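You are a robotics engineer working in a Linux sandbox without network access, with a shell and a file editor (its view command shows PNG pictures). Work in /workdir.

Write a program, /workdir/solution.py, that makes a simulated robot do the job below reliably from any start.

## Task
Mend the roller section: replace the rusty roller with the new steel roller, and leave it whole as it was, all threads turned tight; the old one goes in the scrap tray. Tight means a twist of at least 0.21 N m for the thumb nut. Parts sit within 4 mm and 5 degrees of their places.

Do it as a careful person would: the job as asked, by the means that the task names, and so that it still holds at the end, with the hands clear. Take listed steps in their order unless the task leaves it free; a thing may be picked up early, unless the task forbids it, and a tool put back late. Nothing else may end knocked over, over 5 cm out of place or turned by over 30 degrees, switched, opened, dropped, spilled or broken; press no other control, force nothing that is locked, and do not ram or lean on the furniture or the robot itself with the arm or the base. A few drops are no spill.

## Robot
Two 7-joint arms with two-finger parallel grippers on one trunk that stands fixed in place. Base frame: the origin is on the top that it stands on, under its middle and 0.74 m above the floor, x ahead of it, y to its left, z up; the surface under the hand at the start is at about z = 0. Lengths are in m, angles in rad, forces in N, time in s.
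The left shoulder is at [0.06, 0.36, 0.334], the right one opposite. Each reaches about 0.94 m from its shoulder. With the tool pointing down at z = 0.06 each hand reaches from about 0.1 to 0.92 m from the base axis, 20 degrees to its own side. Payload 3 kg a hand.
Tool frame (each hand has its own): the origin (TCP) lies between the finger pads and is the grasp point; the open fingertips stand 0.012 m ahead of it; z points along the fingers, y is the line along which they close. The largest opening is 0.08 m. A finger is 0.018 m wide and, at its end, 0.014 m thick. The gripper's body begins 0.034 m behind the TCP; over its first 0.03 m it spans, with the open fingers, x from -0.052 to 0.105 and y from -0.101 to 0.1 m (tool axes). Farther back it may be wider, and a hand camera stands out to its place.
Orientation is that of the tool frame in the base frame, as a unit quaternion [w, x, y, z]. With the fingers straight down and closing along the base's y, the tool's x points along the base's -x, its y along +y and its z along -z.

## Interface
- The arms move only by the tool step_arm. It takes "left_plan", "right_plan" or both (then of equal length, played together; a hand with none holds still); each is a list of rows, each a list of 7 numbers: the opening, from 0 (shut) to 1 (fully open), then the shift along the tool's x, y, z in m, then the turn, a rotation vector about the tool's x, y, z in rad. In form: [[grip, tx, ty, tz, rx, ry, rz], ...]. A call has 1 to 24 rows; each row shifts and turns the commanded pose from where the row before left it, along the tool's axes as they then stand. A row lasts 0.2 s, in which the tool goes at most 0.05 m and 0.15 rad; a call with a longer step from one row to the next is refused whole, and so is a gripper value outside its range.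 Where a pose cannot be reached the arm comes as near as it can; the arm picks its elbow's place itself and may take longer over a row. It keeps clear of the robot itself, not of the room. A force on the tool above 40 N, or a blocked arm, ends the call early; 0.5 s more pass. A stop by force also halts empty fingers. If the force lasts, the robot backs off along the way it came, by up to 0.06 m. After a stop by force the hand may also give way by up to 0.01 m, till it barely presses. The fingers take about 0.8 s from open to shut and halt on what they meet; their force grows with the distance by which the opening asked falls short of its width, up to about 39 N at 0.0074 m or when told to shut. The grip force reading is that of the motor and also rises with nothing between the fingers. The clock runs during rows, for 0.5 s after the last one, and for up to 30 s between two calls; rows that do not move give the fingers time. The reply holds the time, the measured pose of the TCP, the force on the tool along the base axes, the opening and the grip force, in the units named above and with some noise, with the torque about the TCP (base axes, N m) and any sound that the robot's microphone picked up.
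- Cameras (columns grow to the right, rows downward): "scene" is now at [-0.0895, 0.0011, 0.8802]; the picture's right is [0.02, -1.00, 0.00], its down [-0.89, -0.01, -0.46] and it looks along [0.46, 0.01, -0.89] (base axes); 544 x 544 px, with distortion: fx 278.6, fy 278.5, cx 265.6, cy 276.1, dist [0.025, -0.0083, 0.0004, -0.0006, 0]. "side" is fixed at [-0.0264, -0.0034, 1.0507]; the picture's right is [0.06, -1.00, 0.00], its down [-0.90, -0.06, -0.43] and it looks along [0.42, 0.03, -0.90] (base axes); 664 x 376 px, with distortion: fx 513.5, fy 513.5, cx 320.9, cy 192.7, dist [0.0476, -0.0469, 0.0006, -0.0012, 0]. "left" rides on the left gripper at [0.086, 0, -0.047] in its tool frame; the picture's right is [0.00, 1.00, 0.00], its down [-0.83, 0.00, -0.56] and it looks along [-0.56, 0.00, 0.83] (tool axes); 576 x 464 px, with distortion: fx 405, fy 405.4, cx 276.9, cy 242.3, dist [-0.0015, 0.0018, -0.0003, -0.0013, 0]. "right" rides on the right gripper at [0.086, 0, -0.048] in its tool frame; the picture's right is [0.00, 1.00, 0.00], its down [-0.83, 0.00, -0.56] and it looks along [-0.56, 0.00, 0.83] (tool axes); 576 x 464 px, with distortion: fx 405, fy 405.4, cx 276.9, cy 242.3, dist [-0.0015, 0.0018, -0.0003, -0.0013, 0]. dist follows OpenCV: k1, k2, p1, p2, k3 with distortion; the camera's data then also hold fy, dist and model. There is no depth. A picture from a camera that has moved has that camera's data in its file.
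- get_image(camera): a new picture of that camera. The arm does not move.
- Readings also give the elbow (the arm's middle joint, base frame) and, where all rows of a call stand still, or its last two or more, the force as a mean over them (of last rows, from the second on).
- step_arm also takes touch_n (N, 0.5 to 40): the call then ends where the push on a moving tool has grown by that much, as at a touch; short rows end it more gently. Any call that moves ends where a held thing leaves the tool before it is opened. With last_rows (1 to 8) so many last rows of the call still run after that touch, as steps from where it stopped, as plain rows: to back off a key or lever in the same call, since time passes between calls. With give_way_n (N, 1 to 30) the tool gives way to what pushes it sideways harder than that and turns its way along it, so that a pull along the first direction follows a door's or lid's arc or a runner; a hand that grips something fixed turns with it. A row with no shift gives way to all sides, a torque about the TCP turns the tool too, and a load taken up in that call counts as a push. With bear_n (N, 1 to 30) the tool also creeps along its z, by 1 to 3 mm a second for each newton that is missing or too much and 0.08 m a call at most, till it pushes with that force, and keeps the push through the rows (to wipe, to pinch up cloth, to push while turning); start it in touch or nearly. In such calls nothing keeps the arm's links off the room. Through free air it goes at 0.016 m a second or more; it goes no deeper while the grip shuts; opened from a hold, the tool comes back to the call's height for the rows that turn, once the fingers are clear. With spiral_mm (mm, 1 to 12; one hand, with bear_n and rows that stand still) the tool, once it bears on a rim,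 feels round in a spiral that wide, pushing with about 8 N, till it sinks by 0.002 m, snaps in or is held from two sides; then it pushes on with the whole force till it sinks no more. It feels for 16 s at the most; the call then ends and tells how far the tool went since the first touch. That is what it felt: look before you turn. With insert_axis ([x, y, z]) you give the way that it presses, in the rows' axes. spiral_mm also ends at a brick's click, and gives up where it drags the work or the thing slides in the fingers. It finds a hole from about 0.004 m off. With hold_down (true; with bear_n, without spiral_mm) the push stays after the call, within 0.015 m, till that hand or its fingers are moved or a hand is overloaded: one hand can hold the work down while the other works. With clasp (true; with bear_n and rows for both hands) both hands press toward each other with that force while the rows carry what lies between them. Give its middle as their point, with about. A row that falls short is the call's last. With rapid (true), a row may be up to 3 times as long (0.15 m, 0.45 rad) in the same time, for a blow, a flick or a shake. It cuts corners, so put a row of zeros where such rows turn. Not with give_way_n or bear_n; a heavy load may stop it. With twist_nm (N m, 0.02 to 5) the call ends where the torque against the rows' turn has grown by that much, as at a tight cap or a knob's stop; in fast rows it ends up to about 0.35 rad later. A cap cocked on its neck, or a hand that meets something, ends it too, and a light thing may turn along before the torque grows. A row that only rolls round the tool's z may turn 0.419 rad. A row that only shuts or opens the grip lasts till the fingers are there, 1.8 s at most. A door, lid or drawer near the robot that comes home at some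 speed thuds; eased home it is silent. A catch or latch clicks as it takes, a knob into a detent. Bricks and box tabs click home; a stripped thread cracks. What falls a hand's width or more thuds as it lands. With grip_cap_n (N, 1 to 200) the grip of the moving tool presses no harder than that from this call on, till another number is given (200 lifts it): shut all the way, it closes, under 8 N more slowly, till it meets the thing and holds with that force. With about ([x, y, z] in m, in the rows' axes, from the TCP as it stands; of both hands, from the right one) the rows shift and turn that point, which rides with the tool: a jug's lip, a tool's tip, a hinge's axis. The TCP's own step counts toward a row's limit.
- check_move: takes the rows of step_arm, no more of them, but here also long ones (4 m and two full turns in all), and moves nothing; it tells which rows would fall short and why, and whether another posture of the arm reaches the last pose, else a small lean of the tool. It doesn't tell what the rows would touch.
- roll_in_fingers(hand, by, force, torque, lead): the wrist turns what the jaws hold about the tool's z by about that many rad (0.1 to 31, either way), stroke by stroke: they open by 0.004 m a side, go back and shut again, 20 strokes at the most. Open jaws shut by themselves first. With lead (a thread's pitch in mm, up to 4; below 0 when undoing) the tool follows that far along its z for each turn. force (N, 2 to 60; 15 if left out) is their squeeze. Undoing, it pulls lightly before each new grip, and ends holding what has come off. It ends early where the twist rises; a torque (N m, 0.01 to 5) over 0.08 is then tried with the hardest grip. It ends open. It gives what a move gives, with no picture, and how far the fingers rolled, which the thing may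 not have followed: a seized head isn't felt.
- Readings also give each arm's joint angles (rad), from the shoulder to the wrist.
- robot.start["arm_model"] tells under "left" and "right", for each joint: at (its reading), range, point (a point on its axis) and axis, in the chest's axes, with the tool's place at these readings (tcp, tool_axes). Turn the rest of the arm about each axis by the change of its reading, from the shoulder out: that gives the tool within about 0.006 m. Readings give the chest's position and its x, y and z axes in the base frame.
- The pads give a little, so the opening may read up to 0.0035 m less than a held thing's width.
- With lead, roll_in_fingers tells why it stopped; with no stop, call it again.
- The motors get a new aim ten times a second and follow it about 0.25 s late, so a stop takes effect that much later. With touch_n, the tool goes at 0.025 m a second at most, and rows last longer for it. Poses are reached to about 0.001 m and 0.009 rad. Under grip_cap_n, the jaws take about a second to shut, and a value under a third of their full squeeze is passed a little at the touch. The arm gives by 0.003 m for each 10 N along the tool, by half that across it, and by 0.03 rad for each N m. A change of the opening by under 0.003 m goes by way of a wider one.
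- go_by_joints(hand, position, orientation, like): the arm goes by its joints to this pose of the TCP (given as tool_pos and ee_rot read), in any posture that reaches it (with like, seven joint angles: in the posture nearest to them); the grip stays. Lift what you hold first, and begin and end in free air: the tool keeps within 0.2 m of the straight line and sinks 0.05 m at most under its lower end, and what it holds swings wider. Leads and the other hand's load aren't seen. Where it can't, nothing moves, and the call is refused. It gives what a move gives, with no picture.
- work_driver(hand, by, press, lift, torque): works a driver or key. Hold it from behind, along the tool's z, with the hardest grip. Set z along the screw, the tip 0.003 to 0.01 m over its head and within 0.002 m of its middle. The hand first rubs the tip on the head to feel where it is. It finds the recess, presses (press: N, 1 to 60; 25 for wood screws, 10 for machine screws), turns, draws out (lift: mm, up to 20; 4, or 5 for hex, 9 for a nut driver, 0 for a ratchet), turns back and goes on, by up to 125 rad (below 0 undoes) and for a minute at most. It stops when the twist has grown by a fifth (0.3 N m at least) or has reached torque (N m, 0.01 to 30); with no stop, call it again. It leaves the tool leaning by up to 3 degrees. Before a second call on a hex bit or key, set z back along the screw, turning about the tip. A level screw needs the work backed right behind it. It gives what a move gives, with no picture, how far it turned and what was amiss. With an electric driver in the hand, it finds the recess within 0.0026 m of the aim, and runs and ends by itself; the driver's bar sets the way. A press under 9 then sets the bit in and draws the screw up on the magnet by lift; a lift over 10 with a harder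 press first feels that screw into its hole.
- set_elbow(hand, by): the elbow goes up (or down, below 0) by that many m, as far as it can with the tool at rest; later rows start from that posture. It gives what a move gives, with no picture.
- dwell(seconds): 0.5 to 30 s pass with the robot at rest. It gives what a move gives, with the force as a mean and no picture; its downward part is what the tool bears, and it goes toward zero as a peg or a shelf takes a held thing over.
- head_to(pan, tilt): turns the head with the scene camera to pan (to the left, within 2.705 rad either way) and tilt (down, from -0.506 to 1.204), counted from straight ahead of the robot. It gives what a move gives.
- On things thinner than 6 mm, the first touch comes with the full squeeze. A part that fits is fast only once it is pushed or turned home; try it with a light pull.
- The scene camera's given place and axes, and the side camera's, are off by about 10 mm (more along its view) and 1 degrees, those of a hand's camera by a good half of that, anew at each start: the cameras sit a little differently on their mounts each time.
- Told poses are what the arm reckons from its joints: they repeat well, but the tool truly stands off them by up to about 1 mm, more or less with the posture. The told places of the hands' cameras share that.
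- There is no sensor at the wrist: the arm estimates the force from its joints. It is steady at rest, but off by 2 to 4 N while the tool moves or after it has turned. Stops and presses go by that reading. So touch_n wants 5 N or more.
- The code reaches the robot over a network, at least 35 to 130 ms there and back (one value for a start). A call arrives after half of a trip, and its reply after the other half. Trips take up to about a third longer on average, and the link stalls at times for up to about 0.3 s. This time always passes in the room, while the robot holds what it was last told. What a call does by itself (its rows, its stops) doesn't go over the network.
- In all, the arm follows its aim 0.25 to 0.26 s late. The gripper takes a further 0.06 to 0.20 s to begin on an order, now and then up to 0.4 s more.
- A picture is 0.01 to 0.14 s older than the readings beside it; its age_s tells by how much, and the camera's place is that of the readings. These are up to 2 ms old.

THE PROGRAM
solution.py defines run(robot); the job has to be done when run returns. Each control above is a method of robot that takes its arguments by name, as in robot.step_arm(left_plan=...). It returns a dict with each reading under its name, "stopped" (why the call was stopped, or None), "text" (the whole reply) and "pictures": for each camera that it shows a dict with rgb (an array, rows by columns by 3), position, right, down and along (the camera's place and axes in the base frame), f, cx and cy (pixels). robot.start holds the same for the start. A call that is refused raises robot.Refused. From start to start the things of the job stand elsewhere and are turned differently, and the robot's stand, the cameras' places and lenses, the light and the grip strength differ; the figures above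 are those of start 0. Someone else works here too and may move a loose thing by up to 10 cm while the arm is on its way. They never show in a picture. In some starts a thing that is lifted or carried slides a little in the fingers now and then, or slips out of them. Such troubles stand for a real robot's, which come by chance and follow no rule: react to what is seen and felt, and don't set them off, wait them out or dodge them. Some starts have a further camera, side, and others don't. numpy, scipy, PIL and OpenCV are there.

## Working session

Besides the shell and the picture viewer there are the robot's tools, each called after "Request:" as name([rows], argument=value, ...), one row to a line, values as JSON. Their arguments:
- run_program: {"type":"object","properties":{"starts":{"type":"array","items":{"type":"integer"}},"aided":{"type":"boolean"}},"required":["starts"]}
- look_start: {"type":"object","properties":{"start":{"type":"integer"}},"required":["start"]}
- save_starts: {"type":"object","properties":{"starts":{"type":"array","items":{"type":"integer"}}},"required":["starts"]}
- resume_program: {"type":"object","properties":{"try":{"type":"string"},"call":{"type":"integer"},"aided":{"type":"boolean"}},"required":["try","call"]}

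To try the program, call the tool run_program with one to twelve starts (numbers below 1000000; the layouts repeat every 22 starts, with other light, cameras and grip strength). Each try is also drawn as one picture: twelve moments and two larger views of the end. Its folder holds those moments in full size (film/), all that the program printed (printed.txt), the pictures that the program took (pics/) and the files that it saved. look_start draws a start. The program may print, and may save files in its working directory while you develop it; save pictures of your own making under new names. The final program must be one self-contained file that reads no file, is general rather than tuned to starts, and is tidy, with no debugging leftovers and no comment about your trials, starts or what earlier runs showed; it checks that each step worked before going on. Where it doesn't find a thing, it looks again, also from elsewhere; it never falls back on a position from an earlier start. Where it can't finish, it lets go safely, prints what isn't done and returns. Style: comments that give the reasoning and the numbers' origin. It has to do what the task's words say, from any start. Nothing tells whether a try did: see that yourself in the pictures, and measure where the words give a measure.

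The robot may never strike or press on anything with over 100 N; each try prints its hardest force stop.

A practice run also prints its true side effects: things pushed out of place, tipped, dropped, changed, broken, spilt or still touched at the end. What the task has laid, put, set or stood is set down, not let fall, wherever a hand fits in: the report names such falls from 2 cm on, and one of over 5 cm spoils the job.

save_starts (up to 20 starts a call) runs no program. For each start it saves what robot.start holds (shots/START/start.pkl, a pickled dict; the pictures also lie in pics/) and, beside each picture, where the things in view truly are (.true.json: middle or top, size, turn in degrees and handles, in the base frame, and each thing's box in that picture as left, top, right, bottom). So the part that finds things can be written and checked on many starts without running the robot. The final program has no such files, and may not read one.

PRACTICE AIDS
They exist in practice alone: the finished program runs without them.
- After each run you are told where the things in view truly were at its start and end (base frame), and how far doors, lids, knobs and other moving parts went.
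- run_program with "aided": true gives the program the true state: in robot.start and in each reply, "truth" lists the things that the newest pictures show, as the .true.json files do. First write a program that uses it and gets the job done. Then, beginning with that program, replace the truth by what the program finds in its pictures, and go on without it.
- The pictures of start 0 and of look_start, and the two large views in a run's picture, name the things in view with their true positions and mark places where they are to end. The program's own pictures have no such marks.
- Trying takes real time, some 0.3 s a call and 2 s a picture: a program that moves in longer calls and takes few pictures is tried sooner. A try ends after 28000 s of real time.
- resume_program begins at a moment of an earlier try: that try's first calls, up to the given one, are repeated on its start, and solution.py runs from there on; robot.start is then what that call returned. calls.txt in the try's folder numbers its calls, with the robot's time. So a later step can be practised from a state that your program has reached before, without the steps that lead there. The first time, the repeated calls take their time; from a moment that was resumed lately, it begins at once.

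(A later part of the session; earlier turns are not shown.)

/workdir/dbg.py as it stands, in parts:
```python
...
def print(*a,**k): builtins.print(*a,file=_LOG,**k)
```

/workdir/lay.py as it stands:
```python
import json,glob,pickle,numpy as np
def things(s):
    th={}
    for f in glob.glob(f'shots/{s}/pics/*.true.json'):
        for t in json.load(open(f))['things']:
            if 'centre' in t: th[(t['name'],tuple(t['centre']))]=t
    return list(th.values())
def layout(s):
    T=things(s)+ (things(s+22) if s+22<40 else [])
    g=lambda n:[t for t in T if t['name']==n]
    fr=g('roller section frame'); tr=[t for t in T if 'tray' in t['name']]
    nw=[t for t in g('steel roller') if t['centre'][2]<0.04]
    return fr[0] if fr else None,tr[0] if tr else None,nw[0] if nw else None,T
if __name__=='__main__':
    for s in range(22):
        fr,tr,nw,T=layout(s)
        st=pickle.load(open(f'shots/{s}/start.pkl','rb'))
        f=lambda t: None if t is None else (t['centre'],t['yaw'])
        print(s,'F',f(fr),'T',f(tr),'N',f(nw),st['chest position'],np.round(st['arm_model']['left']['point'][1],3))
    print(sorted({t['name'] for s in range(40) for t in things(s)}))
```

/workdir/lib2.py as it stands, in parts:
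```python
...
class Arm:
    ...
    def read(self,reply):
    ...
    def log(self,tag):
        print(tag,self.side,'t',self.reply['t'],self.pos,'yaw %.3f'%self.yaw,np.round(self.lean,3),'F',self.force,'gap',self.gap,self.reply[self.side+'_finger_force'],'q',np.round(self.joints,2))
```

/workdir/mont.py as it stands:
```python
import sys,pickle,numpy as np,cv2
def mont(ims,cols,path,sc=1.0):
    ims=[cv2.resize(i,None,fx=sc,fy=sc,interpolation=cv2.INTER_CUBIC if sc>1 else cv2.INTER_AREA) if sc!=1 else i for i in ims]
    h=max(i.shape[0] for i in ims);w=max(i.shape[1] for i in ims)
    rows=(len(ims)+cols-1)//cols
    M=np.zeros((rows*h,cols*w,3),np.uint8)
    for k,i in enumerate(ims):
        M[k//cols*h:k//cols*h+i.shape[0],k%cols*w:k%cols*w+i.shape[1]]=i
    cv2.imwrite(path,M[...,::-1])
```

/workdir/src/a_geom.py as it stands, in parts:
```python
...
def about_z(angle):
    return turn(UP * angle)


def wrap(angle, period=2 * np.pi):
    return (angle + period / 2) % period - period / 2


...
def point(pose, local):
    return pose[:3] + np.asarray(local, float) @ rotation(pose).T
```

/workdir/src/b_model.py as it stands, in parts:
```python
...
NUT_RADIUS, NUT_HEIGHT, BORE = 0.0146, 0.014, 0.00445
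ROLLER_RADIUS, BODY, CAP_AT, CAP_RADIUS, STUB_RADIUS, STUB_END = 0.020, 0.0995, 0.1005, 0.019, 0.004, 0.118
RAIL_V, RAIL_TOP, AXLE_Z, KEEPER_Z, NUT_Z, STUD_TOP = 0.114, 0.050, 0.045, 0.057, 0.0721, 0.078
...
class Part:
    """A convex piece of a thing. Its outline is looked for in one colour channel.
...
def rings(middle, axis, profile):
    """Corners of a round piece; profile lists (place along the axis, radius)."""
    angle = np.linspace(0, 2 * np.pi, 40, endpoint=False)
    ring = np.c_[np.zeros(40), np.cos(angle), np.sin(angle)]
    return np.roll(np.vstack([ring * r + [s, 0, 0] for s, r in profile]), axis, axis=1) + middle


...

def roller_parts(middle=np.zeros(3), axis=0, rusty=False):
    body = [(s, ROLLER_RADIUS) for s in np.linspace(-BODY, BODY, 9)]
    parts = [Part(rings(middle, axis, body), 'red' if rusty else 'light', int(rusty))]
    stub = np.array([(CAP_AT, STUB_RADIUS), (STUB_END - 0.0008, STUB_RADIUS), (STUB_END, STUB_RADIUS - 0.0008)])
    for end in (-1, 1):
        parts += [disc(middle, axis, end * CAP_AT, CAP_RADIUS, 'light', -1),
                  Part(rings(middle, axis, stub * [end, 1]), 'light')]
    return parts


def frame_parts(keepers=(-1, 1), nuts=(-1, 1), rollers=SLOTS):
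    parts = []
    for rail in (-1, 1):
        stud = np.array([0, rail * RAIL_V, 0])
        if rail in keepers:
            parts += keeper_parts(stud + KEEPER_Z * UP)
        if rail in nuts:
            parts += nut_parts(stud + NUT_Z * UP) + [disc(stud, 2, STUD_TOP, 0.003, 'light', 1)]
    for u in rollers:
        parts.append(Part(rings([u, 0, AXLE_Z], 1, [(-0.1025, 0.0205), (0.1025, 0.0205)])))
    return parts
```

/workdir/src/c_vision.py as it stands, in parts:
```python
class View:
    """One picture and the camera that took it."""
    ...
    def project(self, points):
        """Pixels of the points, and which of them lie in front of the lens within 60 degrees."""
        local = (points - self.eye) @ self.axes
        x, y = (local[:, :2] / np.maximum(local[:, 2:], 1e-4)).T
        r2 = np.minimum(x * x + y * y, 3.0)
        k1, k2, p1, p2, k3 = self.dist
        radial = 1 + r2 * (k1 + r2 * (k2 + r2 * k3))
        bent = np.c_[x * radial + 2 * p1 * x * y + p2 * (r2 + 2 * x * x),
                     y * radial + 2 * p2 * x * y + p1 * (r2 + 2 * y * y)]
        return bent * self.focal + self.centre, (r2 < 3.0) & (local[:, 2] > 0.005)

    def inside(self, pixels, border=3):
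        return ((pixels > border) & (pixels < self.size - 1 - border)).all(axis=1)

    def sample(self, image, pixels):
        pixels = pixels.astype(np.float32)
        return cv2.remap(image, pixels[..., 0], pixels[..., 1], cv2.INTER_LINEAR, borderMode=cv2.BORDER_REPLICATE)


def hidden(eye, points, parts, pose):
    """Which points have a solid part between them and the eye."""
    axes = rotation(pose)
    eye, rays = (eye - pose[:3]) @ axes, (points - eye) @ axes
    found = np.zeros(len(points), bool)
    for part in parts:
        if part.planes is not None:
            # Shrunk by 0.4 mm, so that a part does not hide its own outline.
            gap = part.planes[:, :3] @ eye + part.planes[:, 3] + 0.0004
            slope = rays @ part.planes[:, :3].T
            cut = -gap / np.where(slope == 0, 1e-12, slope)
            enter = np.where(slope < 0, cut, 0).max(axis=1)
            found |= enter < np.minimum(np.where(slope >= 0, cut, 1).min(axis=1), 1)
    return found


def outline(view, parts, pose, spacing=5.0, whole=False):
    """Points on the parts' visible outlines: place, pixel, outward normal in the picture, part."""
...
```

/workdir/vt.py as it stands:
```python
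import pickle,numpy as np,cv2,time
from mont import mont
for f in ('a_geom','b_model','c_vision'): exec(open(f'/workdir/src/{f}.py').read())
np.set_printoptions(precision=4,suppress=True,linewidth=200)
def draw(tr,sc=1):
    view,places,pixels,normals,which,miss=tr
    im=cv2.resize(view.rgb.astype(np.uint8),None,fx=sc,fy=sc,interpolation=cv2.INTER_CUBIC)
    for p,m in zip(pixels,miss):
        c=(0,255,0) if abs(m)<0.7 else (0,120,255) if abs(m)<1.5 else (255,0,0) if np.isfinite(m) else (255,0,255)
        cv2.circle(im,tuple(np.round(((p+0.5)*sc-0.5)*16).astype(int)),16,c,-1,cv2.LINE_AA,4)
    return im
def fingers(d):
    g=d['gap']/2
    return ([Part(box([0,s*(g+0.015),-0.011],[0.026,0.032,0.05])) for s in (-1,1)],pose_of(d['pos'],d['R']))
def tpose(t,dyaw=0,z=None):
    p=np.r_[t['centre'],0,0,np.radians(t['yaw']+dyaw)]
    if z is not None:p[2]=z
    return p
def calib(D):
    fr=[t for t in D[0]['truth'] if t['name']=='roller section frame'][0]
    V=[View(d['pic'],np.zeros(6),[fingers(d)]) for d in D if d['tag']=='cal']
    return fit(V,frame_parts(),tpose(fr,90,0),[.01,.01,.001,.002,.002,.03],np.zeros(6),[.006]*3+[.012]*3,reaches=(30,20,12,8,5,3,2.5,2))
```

View /workdir/v/a.png

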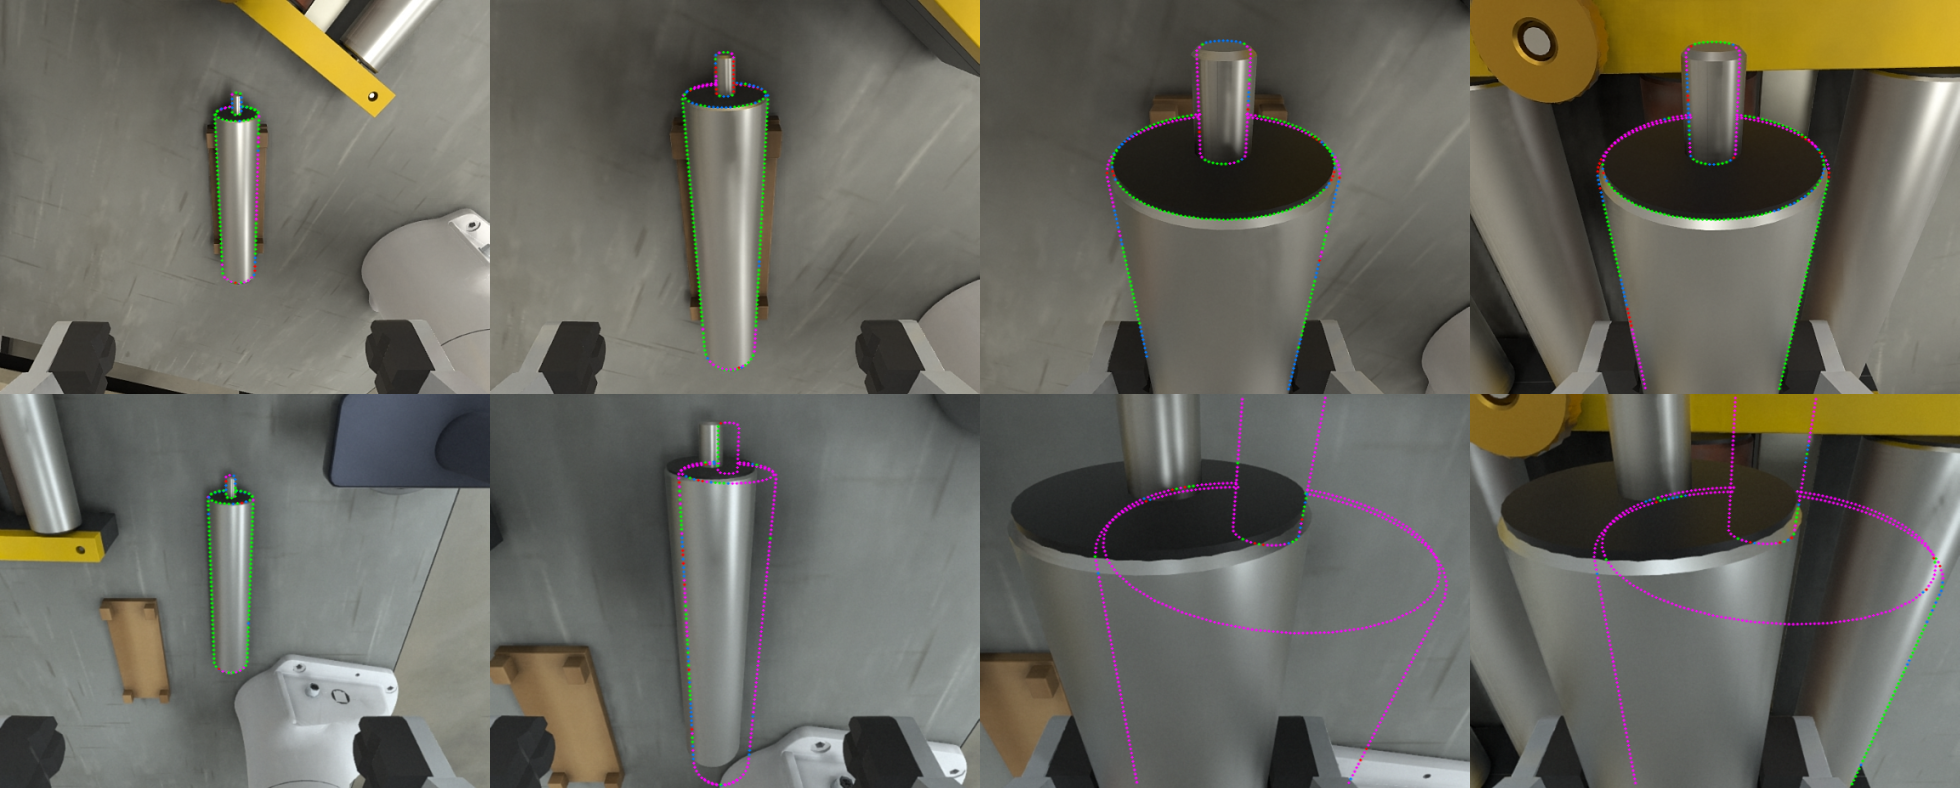

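```bash
cd /workdir; cat >> vt.py <<'E'
def sdist(view,part,pose,pts):
    px,ah=view.project(point(pose,part.corners)); px=px[ah]
    H=px[cv2.convexHull(px.astype(np.float32),returnPoints=False)[:,0]]
    e=np.roll(H,-1,0)-H; n=np.c_[e[:,1],-e[:,0]]/(np.hypot(*e.T)[:,None]+1e-12)
    return (pts@n.T-(H*n).sum(1)).max(1)
def dims(P,keys,mk,VS,slack,its=6,reaches=(8,5,4)):
    slack=np.array(slack)
    for it in range(its):
        parts=mk(P); pert=[mk({**P,k:P[k]+0.05}) for k in keys]
        A=np.eye(len(keys))*3.0; B=np.zeros(len(keys)); shs=[]; TR=[]
        for e in VS:
            v=e[0]; pp=parts
            tr=[]; e[1],_,sh=fit([v],parts,e[1],slack,reaches=reaches,trace=tr); shs.append(sh); TR.append(tr[0])
            _,places,pix,nor,which,miss=tr[0]; ok=np.isfinite(miss); pts=(pix+nor*miss[:,None])[ok]; which=which[ok]
            def res(pp,pose):
                r=np.zeros(len(pts))
                for j in np.unique(which): r[which==j]=sdist(v,pp[j],pose,pts[which==j])
                return r
            r0=res(parts,e[1]); Jd=np.array([(res(q,e[1])-r0)/0.05 for q in pert]).T
            Jp=np.array([(res(parts,e[1]+np.eye(6)[k]*1e-4)-r0)/1e-4 for k in range(6)]).T
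            w=1/(1+(r0/(3.0 if it<its/2 else 1.2))**2)**2
            N=(Jp.T*w)@Jp+np.diag(1/slack.clip(1e-6)**2); C=(Jd.T*w)@Jp
            A+=(Jd.T*w)@Jd-C@np.linalg.solve(N,C.T); B+=-(Jd.T*w)@r0+C@np.linalg.solve(N,(Jp.T*w)@r0)
        for k,x in zip(keys,np.linalg.solve(A,B)): P[k]+=x
        print('%.3f'%np.mean(shs),{k:round(float(v),2) for k,v in P.items()})
    return TR
E
cat > t3.py <<'E'
from vt import *
P=dict(body=98.5,cap=100.5,capr=19,sr=4.8,se=118,sc=0.8,bc=1.0)
def mk(P):
    d={k:v/1000 for k,v in P.items()}; o=np.zeros(3)
    body=[(s,0.02) for s in np.linspace(-d['body'],d['body'],9)]+[(e*d['cap'],d['capr']) for e in (-1,1)]
    parts=[Part(rings(o,0,body),'light',0)]
    stub=np.array([(d['cap'],d['sr']),(d['se']-d['sc'],d['sr']),(d['se'],d['sr']-d['sc'])])
    for e in (-1,1):
        parts+=[Part(rings(o,0,[(e*d['cap'],d['capr']),(e*(d['cap']-d['bc']),d['capr'])]),'light',-1,False),Part(rings(o,0,stub*[e,1]),'light')]
    return parts
VS=[]
for s,m in ((5,None),(21,[0,0,0,0,0,0]),(19,[0,0,0,0,0,0])):
    D=pickle.load(open(f'runs/010_start{s}/data.pkl','rb'))
    m=calib(D)[1] if m is None else np.array(m,float)
    for d in D:
        if d['tag'] in('roller far','roller near','held','held over') and d['cam']!='scene':
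            T=[t for t in d['truth'] if t['name']=='steel roller' and abs(t['centre'][2]-0.045)>0.004][0]
            v=View(d['pic'],m,[fingers(d)]); p0=tpose(T)
            best=(-1,)
            for off in ([(0,0,0)] if s==5 else itertools.product((-.006,0,.006),repeat=3)):
                pp,_,ss=fit([v],mk(P),p0+np.r_[off,0,0,0],[.01,.01,.01,0,.03,.03],reaches=(30,20,12,8,5,3,2.5,2))
                if ss>best[0]: best=(ss,pp)
            print(s,d['tag'],(best[1]-p0)*1000,best[0])
            if best[0]>0.45: VS.append([v,best[1]])
TR=dims(P,list(P),mk,VS,[.01,.01,.01,0,.03,.03],8)
mont([draw(t) for t in TR],4,'v/a.png',0.85)
E
python3 t3.py
```

```text
5 roller far [  1.9904   8.2258  -3.51    -0.     -10.1849   4.3888] 0.4117647058823529
5 roller near [ 1.1866 -0.8991  0.3075  0.      2.8865  5.3972] 0.8461538461538461
5 held [  1.7995  -0.9629   0.2074  -0.     -12.7661   0.9304] 0.7676056338028169
5 held over [ 0.5401 -0.588   0.1931 -0.     -6.2417 -8.1852] 0.7372013651877133
21 roller far [  9.0962   0.064   -0.4503  -0.     -14.4922 -12.9238] 0.7165354330708661
21 roller near [  8.0082  -5.4073   1.9452  -0.       6.065  -11.7972] 0.8552631578947368
21 held [ 7.2114 -5.4084  1.3329 -0.     -7.563  -3.1908] 0.7901234567901234
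21 held over [ 7.7305 -5.1609  1.8084  0.     -1.464  -1.5283] 0.7423312883435583
19 roller far [ 4.4751 -4.9924 -5.1459 -0.      1.6726 -3.9022] 0.889763779527559
19 roller near [ 4.0149 -2.425  -5.1464  0.     -4.8213 -1.1901] 0.9262672811059908
19 held [ 3.117  -2.0257 -5.8349  0.     -5.9455 -0.9798] 0.791095890410959
19 held over [-2.6305 -0.6711 -5.6117  0.      5.7416  2.9861] 0.7397260273972602
0.806 {'body': 98.78, 'cap': 100.9, 'capr': 19.01, 'sr': 4.91, 'se': 117.99, 'sc': 0.89, 'bc': 1.0}
0.848 {'body': 99.01, 'cap': 101.13, 'capr': 19.0, 'sr': 4.98, 'se': 118.16, 'sc': 1.03, 'bc': 0.93}
0.869 {'body': 99.04, 'cap': 101.16, 'capr': 18.99, 'sr': 5.0, 'se': 118.13, 'sc': 1.02, 'bc': 1.08}
0.851 {'body': 99.07, 'cap': 101.2, 'capr': 19.0, 'sr': 5.0, 'se': 118.14, 'sc': 0.99, 'bc': 1.08}
0.850 {'body': 99.11, 'cap': 101.2, 'capr': 19.0, 'sr': 5.01, 'se': 118.16, 'sc': 1.02, 'bc': 1.08}
0.852 {'body': 99.13, 'cap': 101.22, 'capr': 19.0, 'sr': 5.01, 'se': 118.18, 'sc': 1.04, 'bc': 1.08}
0.852 {'body': 99.16, 'cap': 101.25, 'capr': 19.0, 'sr': 5.01, 'se': 118.21, 'sc': 1.04, 'bc': 1.08}
0.853 {'body': 99.19, 'cap': 101.27, 'capr': 19.0, 'sr': 5.01, 'se': 118.24, 'sc': 1.04, 'bc': 1.08}
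```

View /workdir/v/a.png

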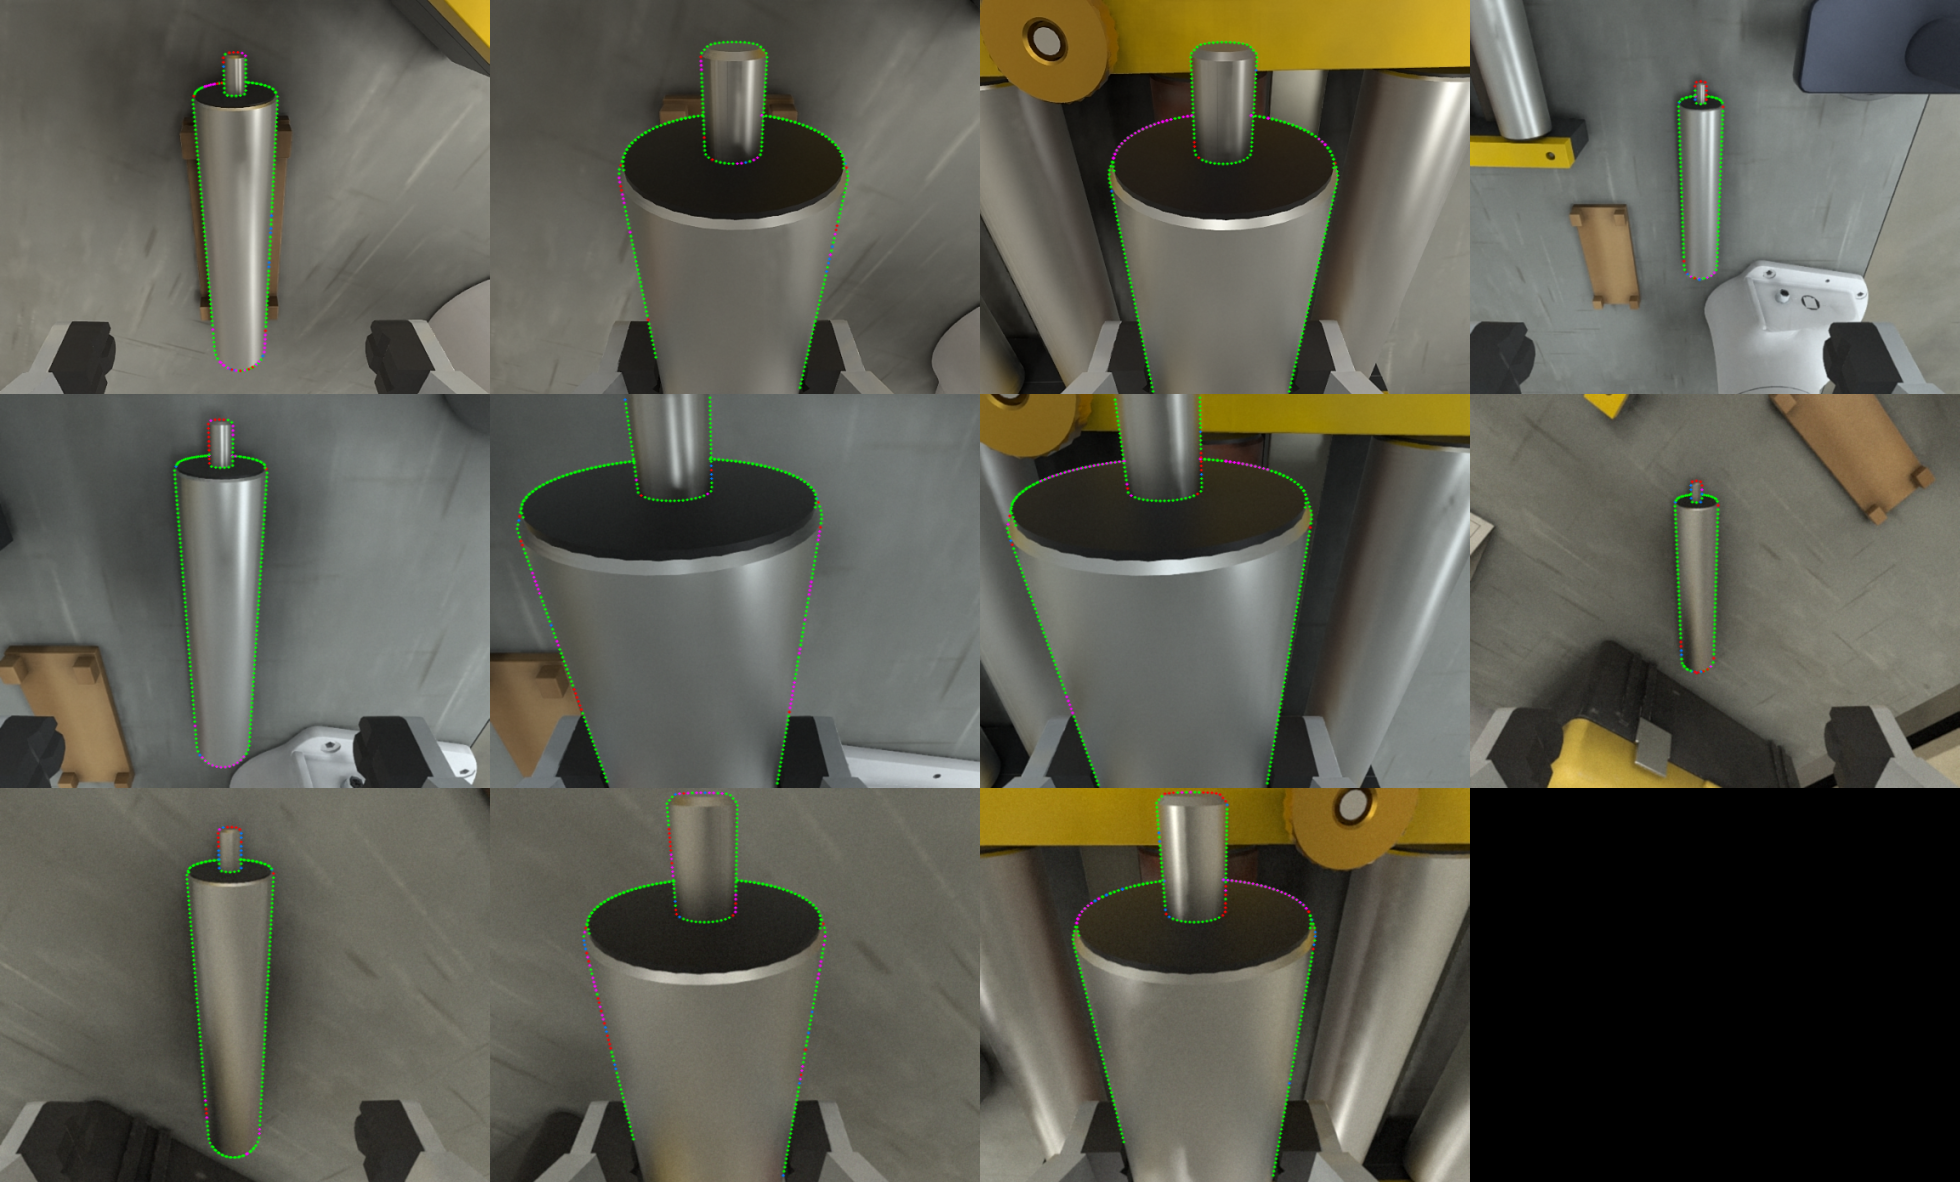

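```bash
cd /workdir; python3 - <<'E'
import re
s=open('src/b_model.py').read()
s=s.replace("ROLLER_RADIUS, BODY, CAP_AT, CAP_RADIUS, STUB_RADIUS, STUB_END = 0.020, 0.0995, 0.1005, 0.019, 0.004, 0.118",
"ROLLER_RADIUS, BODY, CAP_RADIUS, CAP_END, STUB_RADIUS, STUB_END = 0.020, 0.099, 0.019, 0.101, 0.005, 0.118\nTRAY = np.array([0.290, 0.120, 0.040])")
a=s.index('def roller_parts'); b=s.index('def frame_parts')
s=s[:a]+'''def roller_parts(middle=np.zeros(3), axis=0, rusty=False):
    body = [(s, ROLLER_RADIUS) for s in np.linspace(-BODY, BODY, 9)]
    parts = [Part(rings(middle, axis, body), 'red' if rusty else 'light', int(rusty))]
    cap = np.array([(CAP_END - 0.001, CAP_RADIUS), (CAP_END, CAP_RADIUS)])
    stub = np.array([(CAP_END, STUB_RADIUS), (STUB_END - 0.001, STUB_RADIUS), (STUB_END, STUB_RADIUS - 0.001)])
    for end in (-1, 1):
        parts += [Part(rings(middle, axis, cap * [end, 1]), 'light', -1, solid=False),
                  Part(rings(middle, axis, stub * [end, 1]), 'light')]
    return parts


def tray_parts():
    corner = rings(np.zeros(3), 2, [(-TRAY[2] / 2, 0.014), (TRAY[2] / 2, 0.014)])
    return [Part(corner + np.sign(corner) * (TRAY / 2 - 0.014) * FLAT, 'red', 1)]


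'''+s[b:]
open('src/b_model.py','w').write(s)
s=open('src/c_vision.py').read()
s=s.replace("""lie in front of the lens within 60 degrees.""","""lie in front of the lens.""")
s=s.replace("return bent * self.focal + self.centre, (r2 < 3.0) & (local[:, 2] > 0.005)","return bent * self.focal + self.centre, (x * x + y * y < 25) & (local[:, 2] > 0.005)")
s=s.replace('''

def hidden(''','''
    def from_above(self, middle, half, cell):
        """The level square about middle as a camera at the same place, looking straight down, would see it."""
        count = int(round(half / cell))
        steps = np.arange(-count, count + 1) * cell
        x, y = np.meshgrid(steps, -steps)
        places = np.c_[x.ravel(), y.ravel(), 0 * x.ravel()] + middle
        pixels, ahead = self.project(places)
        shown = ahead & self.inside(pixels)
        for parts, pose in self.hidden_by:
            shown[shown] = ~hidden(self.eye, places[shown], parts, pose)
        blur = 0.3 * cell * self.focal[0] / np.linalg.norm(middle - self.eye)
        picture = dict(rgb=self.sample(cv2.GaussianBlur(self.rgb, (0, 0), blur), pixels.reshape(*x.shape, 2)),
                       position=self.eye, right=[1, 0, 0], down=[0, -1, 0], along=[0, 0, -1],
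                       f=(self.eye[2] - middle[2]) / cell,
                       cx=count + (self.eye[0] - middle[0]) / cell, cy=count - (self.eye[1] - middle[1]) / cell)
        above = View(picture, np.zeros(6))
        above.places, above.shown = places.reshape(*x.shape, 3), shown.reshape(x.shape)
        return above


def hidden(''')
s+='''

def search(view, parts, middle, half, yaws, cell, count=12):
    """The level poses about middle at which the outline best matches the picture's edges: (score, pose)."""
    reach = int(max(np.hypot(*part.corners[:, :2].T).max() for part in parts) * 1.3 / cell) + 4
    above = view.from_above(middle, half + reach * cell, cell)
    shown = cv2.erode(above.shown.astype(np.uint8), np.ones((5, 5)))
    edges = {}
    for name, image in above.channels.items():
        slope = (cv2.Sobel(image, cv2.CV_32F, 1, 0) + 1j * cv2.Sobel(image, cv2.CV_32F, 0, 1)) / 8
        # Steps of over some 4 grey levels a cell count alike; the bench's streaks are weaker.
        edges[name] = -slope / (abs(slope) + 4) * shown
    centre = above.project(middle[None])[0][0]
    best, best_yaw = np.full(shown.shape, -1.0), np.zeros(shown.shape)
    for yaw in yaws:
        _, pixels, normals, which = outline(above, parts, np.r_[middle, 0, 0, yaw], 1.0, whole=True)
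        columns, rows = np.clip(np.round(pixels - centre).astype(int) + reach, 0, 2 * reach).T
        kernels = {}
        for index in np.unique(which):
            part, chosen = parts[index], which == index
            normal = normals[chosen] @ [1, 1j]
            kernel = kernels.setdefault((part.channel, part.sign == 0), np.zeros((2 * reach + 1,) * 2, complex))
            # Doubling the angles makes a step count alike in either sense.
            np.add.at(kernel, (rows[chosen], columns[chosen]), part.sign * normal if part.sign else normal ** 2)
        score = 0
        for (channel, either), kernel in kernels.items():
            edge = edges[channel] ** 2 / (abs(edges[channel]) + 1e-6) if either else edges[channel]
            for half_of in (np.real, np.imag):
                score += cv2.filter2D(half_of(edge).astype(np.float32), -1, half_of(kernel).astype(np.float32) / len(which))
        best_yaw[score > best] = yaw
        best = np.maximum(best, score)
    best, best_yaw, places = (a[reach:-reach, reach:-reach] for a in (best.astype(np.float32), best_yaw, above.places))
    peaks = np.argwhere(best == cv2.dilate(best, np.ones((7, 7))))
    peaks = peaks[np.argsort(-best[tuple(peaks.T)])[:count]]
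    return [(best[r, c], np.r_[places[r, c], 0, 0, best_yaw[r, c]]) for r, c in peaks]


def colour(view, places):
    """Median hue (degrees), saturation and brightness of the picture at these places."""
    pixels, ahead = view.project(places)
    pixels = pixels[ahead & view.inside(pixels)]
    if not len(pixels):
        return np.full(3, np.nan)
    rgb = np.median(view.sample(view.rgb, pixels[None]), axis=1, keepdims=True)
    hue, saturation, brightness = cv2.cvtColor(rgb.astype(np.float32), cv2.COLOR_RGB2HSV)[0, 0]
    return np.array([wrap(hue, 360), saturation, brightness])
'''
s=s.replace("def hidden(eye, points, parts, pose):","def hidden(eye, points, parts, pose):")
open('src/c_vision.py','w').write(s)
E
cat > t4.py <<'E'
from vt import *
import glob
from lay import layout
def err(p,t,dy=0): return np.r_[(p[:2]-t['centre'][:2])*1000,np.degrees(wrap(p[5]-np.radians(t['yaw']+dy),np.pi))].round(0)
fp=frame_parts(); rp=roller_parts(); tp=tray_parts()
for f in sorted(glob.glob('runs/01[01]_*/data.pkl')):
    s=int(f.split('start')[1].split('/')[0]); D=pickle.load(open(f,'rb')); fr,tr,nw,T=layout(s)
    v=View(D[0]['pic'],np.zeros(6)); t0=time.time()
    F=search(v,fp,np.array([0.35,0,0.057]),0.45,np.radians(np.arange(0,180,3)),0.004); t1=time.time()
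    print(f,'frame',[('%.2f'%a,err(p,fr,90)) for a,p in F[:3]],'%.1fs'%(t1-t0))
    F=search(v,tp,np.array([0.3,0,0.02]),0.65,np.radians(np.arange(0,180,4)),0.005)
    print('   tray',[('%.2f'%a,p[[0,1,5]].round(3),colour(v,p[None,:3]).round(2)) for a,p in F[:1]],'%.2f'%F[1][0])
    t0=time.time();F=search(v,rp,np.array([0.3,0,0.024]),0.65,np.radians(np.arange(0,180,3)),0.003,60)
    c=np.array(fr['centre']); ph=np.radians(fr['yaw']+90); out=[]
    for a,p in F:
        l=(p[:3]-c)@about_z(ph)
        if abs(l[0])<0.16 and abs(l[1])<0.14: continue
        col=colour(v,point(p,np.linspace(-.08,.08,9)[:,None]*[1,0,0]))
        if col[1]<0.25: out.append(('%.2f'%a,err(p,nw),p[:2].round(2),col[1:].round(2)))
    print('   roller %.1fs'%(time.time()-t0),*out[:3],sep='\n      ')
E
python3 t4.py | sed 's/array//g'
```

```text
runs/010_start1/data.pkl frame [('0.46', ([-33.,  24.,   1.])), ('0.32', ([ -5., 260.,  -2.])), ('0.30', ([119.,   4.,  -5.]))] 2.4s
   tray [('0.59', ([ 0.255, -0.345,  1.536]), ([  3.75,   0.7 , 158.32], dtype=float32))] 0.46
   roller 6.2s
      ('0.52', ([668., 255.,  14.]), ([0.87, 0.55]), ([ 0.19, 66.08], dtype=float32))
      ('0.40', ([ 665., -258.,   17.]), ([0.87, 0.03]), ([  0.14, 117.61], dtype=float32))
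      ('0.40', ([-4., 30., -1.]), ([0.2 , 0.32]), ([  0.11, 149.5 ], dtype=float32))
runs/010_start13/data.pkl frame [('0.50', ([-8.,  6.,  1.])), ('0.34', ([120.,  14.,   1.])), ('0.29', ([   4., -230.,    1.]))] 2.5s
   tray [('0.70', ([ 0.29 , -0.26 ,  1.606]), ([  3.09,   0.68, 149.56], dtype=float32))] 0.51
   roller 7.2s
      ('0.40', ([ 485., -509.,  -64.]), ([ 0.7 , -0.18]), ([  0.11, 200.19], dtype=float32))
      ('0.38', ([20., 13.,  2.]), ([0.24, 0.34]), ([  0.1 , 124.12], dtype=float32))
      ('0.37', ([590.,  37., -46.]), ([0.81, 0.37]), ([ 0.16, 39.37], dtype=float32))
runs/010_start19/data.pkl frame [('0.52', ([-36., -16.,   1.])), ('0.33', ([80., -8., -2.])), ('0.30', ([ -12., -256.,    1.]))] 2.4s
   tray [('0.73', ([ 0.26 , -0.29 ,  1.536]), ([  4.14,   0.69, 139.66], dtype=float32))] 0.51
   roller 6.2s
      ('0.37', ([358., -19., -31.]), ([0.81, 0.34]), ([ 0.11, 37.94], dtype=float32))
      ('0.37', ([343., -22., -31.]), ([0.8 , 0.34]), ([ 0.12, 38.6 ], dtype=float32))
      ('0.36', ([ 199., -634.,  -55.]), ([ 0.65, -0.27]), ([  0.12, 182.91], dtype=float32))
runs/010_start21/data.pkl frame [('0.47', ([-32.,  -9.,   1.])), ('0.36', ([44., -9.,  1.])), ('0.29', ([ -28., -249.,    1.]))] 2.4s
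   tray [('0.57', ([ 0.265, -0.385,  1.536]), ([  1.75,   0.67, 122.97], dtype=float32))] 0.46
   roller 5.8s
      ('0.49', ([734., 344.,   0.]), ([0.87, 0.5 ]), ([ 0.16, 51.25], dtype=float32))
      ('0.38', ([-25., -10.,   0.]), ([0.11, 0.15]), ([  0.03, 100.11], dtype=float32))
      ('0.38', ([ -1., -13.,  -3.]), ([0.13, 0.15]), ([  0.03, 131.42], dtype=float32))
runs/010_start4/data.pkl frame [('0.41', ([-42.,   6.,   0.])), ('0.40', ([-18.,  10.,   0.])), ('0.37', ([ 6., 14.,  0.]))] 2.5s
   tray [('0.76', ([ 0.265, -0.205,  1.536]), ([  2.34,   0.67, 131.95], dtype=float32))] 0.46
   roller 6.1s
      ('0.42', ([  344., -1058.,    14.]), ([ 0.6 , -0.63]), ([ 0.15, 13.71], dtype=float32))
      ('0.40', ([  329., -1043.,    14.]), ([ 0.58, -0.62]), ([ 0.12, 14.82], dtype=float32))
      ('0.36', ([ 689., -242.,  -19.]), ([0.94, 0.19]), ([  0.08, 147.09], dtype=float32))
runs/010_start5/data.pkl frame [('0.54', ([ -7., -17.,   0.])), ('0.33', ([ 49., 215.,   0.])), ('0.32', ([173., -61.,  -3.]))] 2.4s
   tray [('0.70', ([ 0.295, -0.29 ,  1.536]), ([  3.12,   0.67, 122.34], dtype=float32))] 0.46
   roller 6.2s
      ('0.47', ([604., 279., -24.]), ([0.92, 0.63]), ([ 0.16, 40.65], dtype=float32))
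      ('0.41', ([ 268., -333.,  -24.]), ([0.59, 0.02]), ([ 0.05, 85.  ], dtype=float32))
      ('0.39', ([ 382., -624.,   57.]), ([ 0.7 , -0.27]), ([  0.04, 155.47], dtype=float32))
runs/011_start1/data.pkl frame [('0.46', ([-33.,  24.,   1.])), ('0.32', ([ -5., 260.,  -2.])), ('0.31', ([-37., 264.,  -2.]))] 2.5s
   tray [('0.79', ([ 0.255, -0.345,  1.536]), ([  3.34,   0.68, 168.49], dtype=float32))] 0.51
   roller 6.1s
      ('0.41', ([ 668., -330.,   17.]), ([ 0.87, -0.04]), ([  0.11, 180.03], dtype=float32))
      ('0.39', ([ 665., -258.,   17.]), ([0.87, 0.03]), ([  0.12, 128.31], dtype=float32))
      ('0.37', ([ 665., -273.,   17.]), ([0.87, 0.02]), ([  0.1 , 150.41], dtype=float32))
runs/011_start11/data.pkl frame [('0.47', ([-23.,  -9.,   1.])), ('0.47', ([-47.,  -5.,   1.])), ('0.32', ([  9., 227.,  -2.]))] 2.4s
   tray [('0.56', ([ 0.275, -0.48 ,  1.606]), ([  3.01,   0.67, 139.14], dtype=float32))] 0.51
   roller 6.4s
      ('0.47', ([433., 457., -49.]), ([0.61, 0.6 ]), ([ 0.07, 17.26], dtype=float32))
      ('0.40', ([-20., -29.,   2.]), ([0.16, 0.11]), ([  0.16, 100.16], dtype=float32))
      ('0.38', ([-17.,  -5.,   2.]), ([0.16, 0.14]), ([  0.14, 108.62], dtype=float32))
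runs/011_start13/data.pkl frame [('0.50', ([-8.,  6.,  1.])), ('0.46', ([20., 10.,  1.])), ('0.33', ([120.,  14.,   1.]))] 2.7s
   tray [('0.78', ([ 0.29 , -0.265,  1.536]), ([  2.67,   0.67, 154.  ], dtype=float32))] 0.51
   roller 6.7s
      ('0.40', ([ 485., -509.,  -61.]), ([ 0.7 , -0.18]), ([  0.11, 201.47], dtype=float32))
      ('0.39', ([23., 13., -1.]), ([0.24, 0.34]), ([  0.1 , 130.28], dtype=float32))
      ('0.37', ([617.,  40., -43.]), ([0.84, 0.37]), ([ 0.17, 43.67], dtype=float32))
runs/011_start4/data.pkl frame [('0.41', ([-46.,   6.,   0.])), ('0.40', ([-22.,  10.,   0.])), ('0.38', ([ 2., 14.,  0.]))] 2.6s
   tray [('0.77', ([ 0.265, -0.205,  1.536]), ([  2.  ,   0.67, 134.98], dtype=float32))] 0.47
   roller 6.2s
      ('0.43', ([  344., -1058.,    14.]), ([ 0.6 , -0.63]), ([ 0.12, 12.46], dtype=float32))
      ('0.41', ([  329., -1043.,    14.]), ([ 0.58, -0.62]), ([ 0.1 , 13.64], dtype=float32))
      ('0.37', ([512., -53.,  74.]), ([0.77, 0.38]), ([ 0.04, 59.62], dtype=float32))
```

```bash
cd /workdir; cat > t5.py <<'E'
from vt import *
import glob
ims=[]
for f in ['runs/011_start1','runs/011_start13','runs/011_start11','runs/010_start19','runs/010_start5','runs/010_start21']:
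    D=pickle.load(open(f+'/data.pkl','rb'))
    v=View(D[0]['pic'],np.zeros(6)); a=v.from_above(np.array([0.3,0,0.0]),0.75,0.005)
    L=np.log(cv2.GaussianBlur(a.channels['light'],(0,0),0.7)+10)
    g=np.hypot(cv2.Sobel(L,cv2.CV_32F,1,0),cv2.Sobel(L,cv2.CV_32F,0,1))/8
    ch=np.dstack([a.channels[k]/(a.channels['light']+10) for k in ('yellow','red')])
    near=(np.hypot(a.places[...,0]-0.3,a.places[...,1])<0.45)
    med=np.median(ch[near],axis=0); off=np.linalg.norm(ch-med,axis=2); ml=np.median(L[near])
    print(np.percentile(g[near],[25,50,60,70]),np.percentile(off[near],[25,50,60,70]),med)
    im=a.rgb.astype(np.uint8).copy()
    m=np.dstack([g>0.035,off>0.1,abs(L-ml)>0.35]).astype(np.uint8)*255
    ims+=[np.rot90(im)[60:240].copy(),np.rot90(m)[60:240].copy()]
mont(ims,4,'v/a.png',1.6)
E
python3 t5.py
```

```text
[0.0092 0.0247 0.0353 0.0508] [0.0109 0.0184 0.0224 0.0325] [0.084  0.0219]
[0.0074 0.0182 0.0262 0.0392] [0.0082 0.0163 0.0226 0.0409] [0.077  0.0153]
[0.0074 0.0179 0.0264 0.0388] [0.0064 0.0121 0.016  0.0254] [ 0.0475 -0.0089]
[0.0088 0.0213 0.0294 0.0429] [0.0074 0.0166 0.0221 0.0408] [0.0885 0.0135]
[0.0089 0.0197 0.0282 0.043 ] [0.0095 0.0177 0.0248 0.039 ] [ 0.0253 -0.0146]
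[0.0081 0.0217 0.0302 0.0428] [0.0067 0.0146 0.021  0.0311] [ 0.0173 -0.0136]
```

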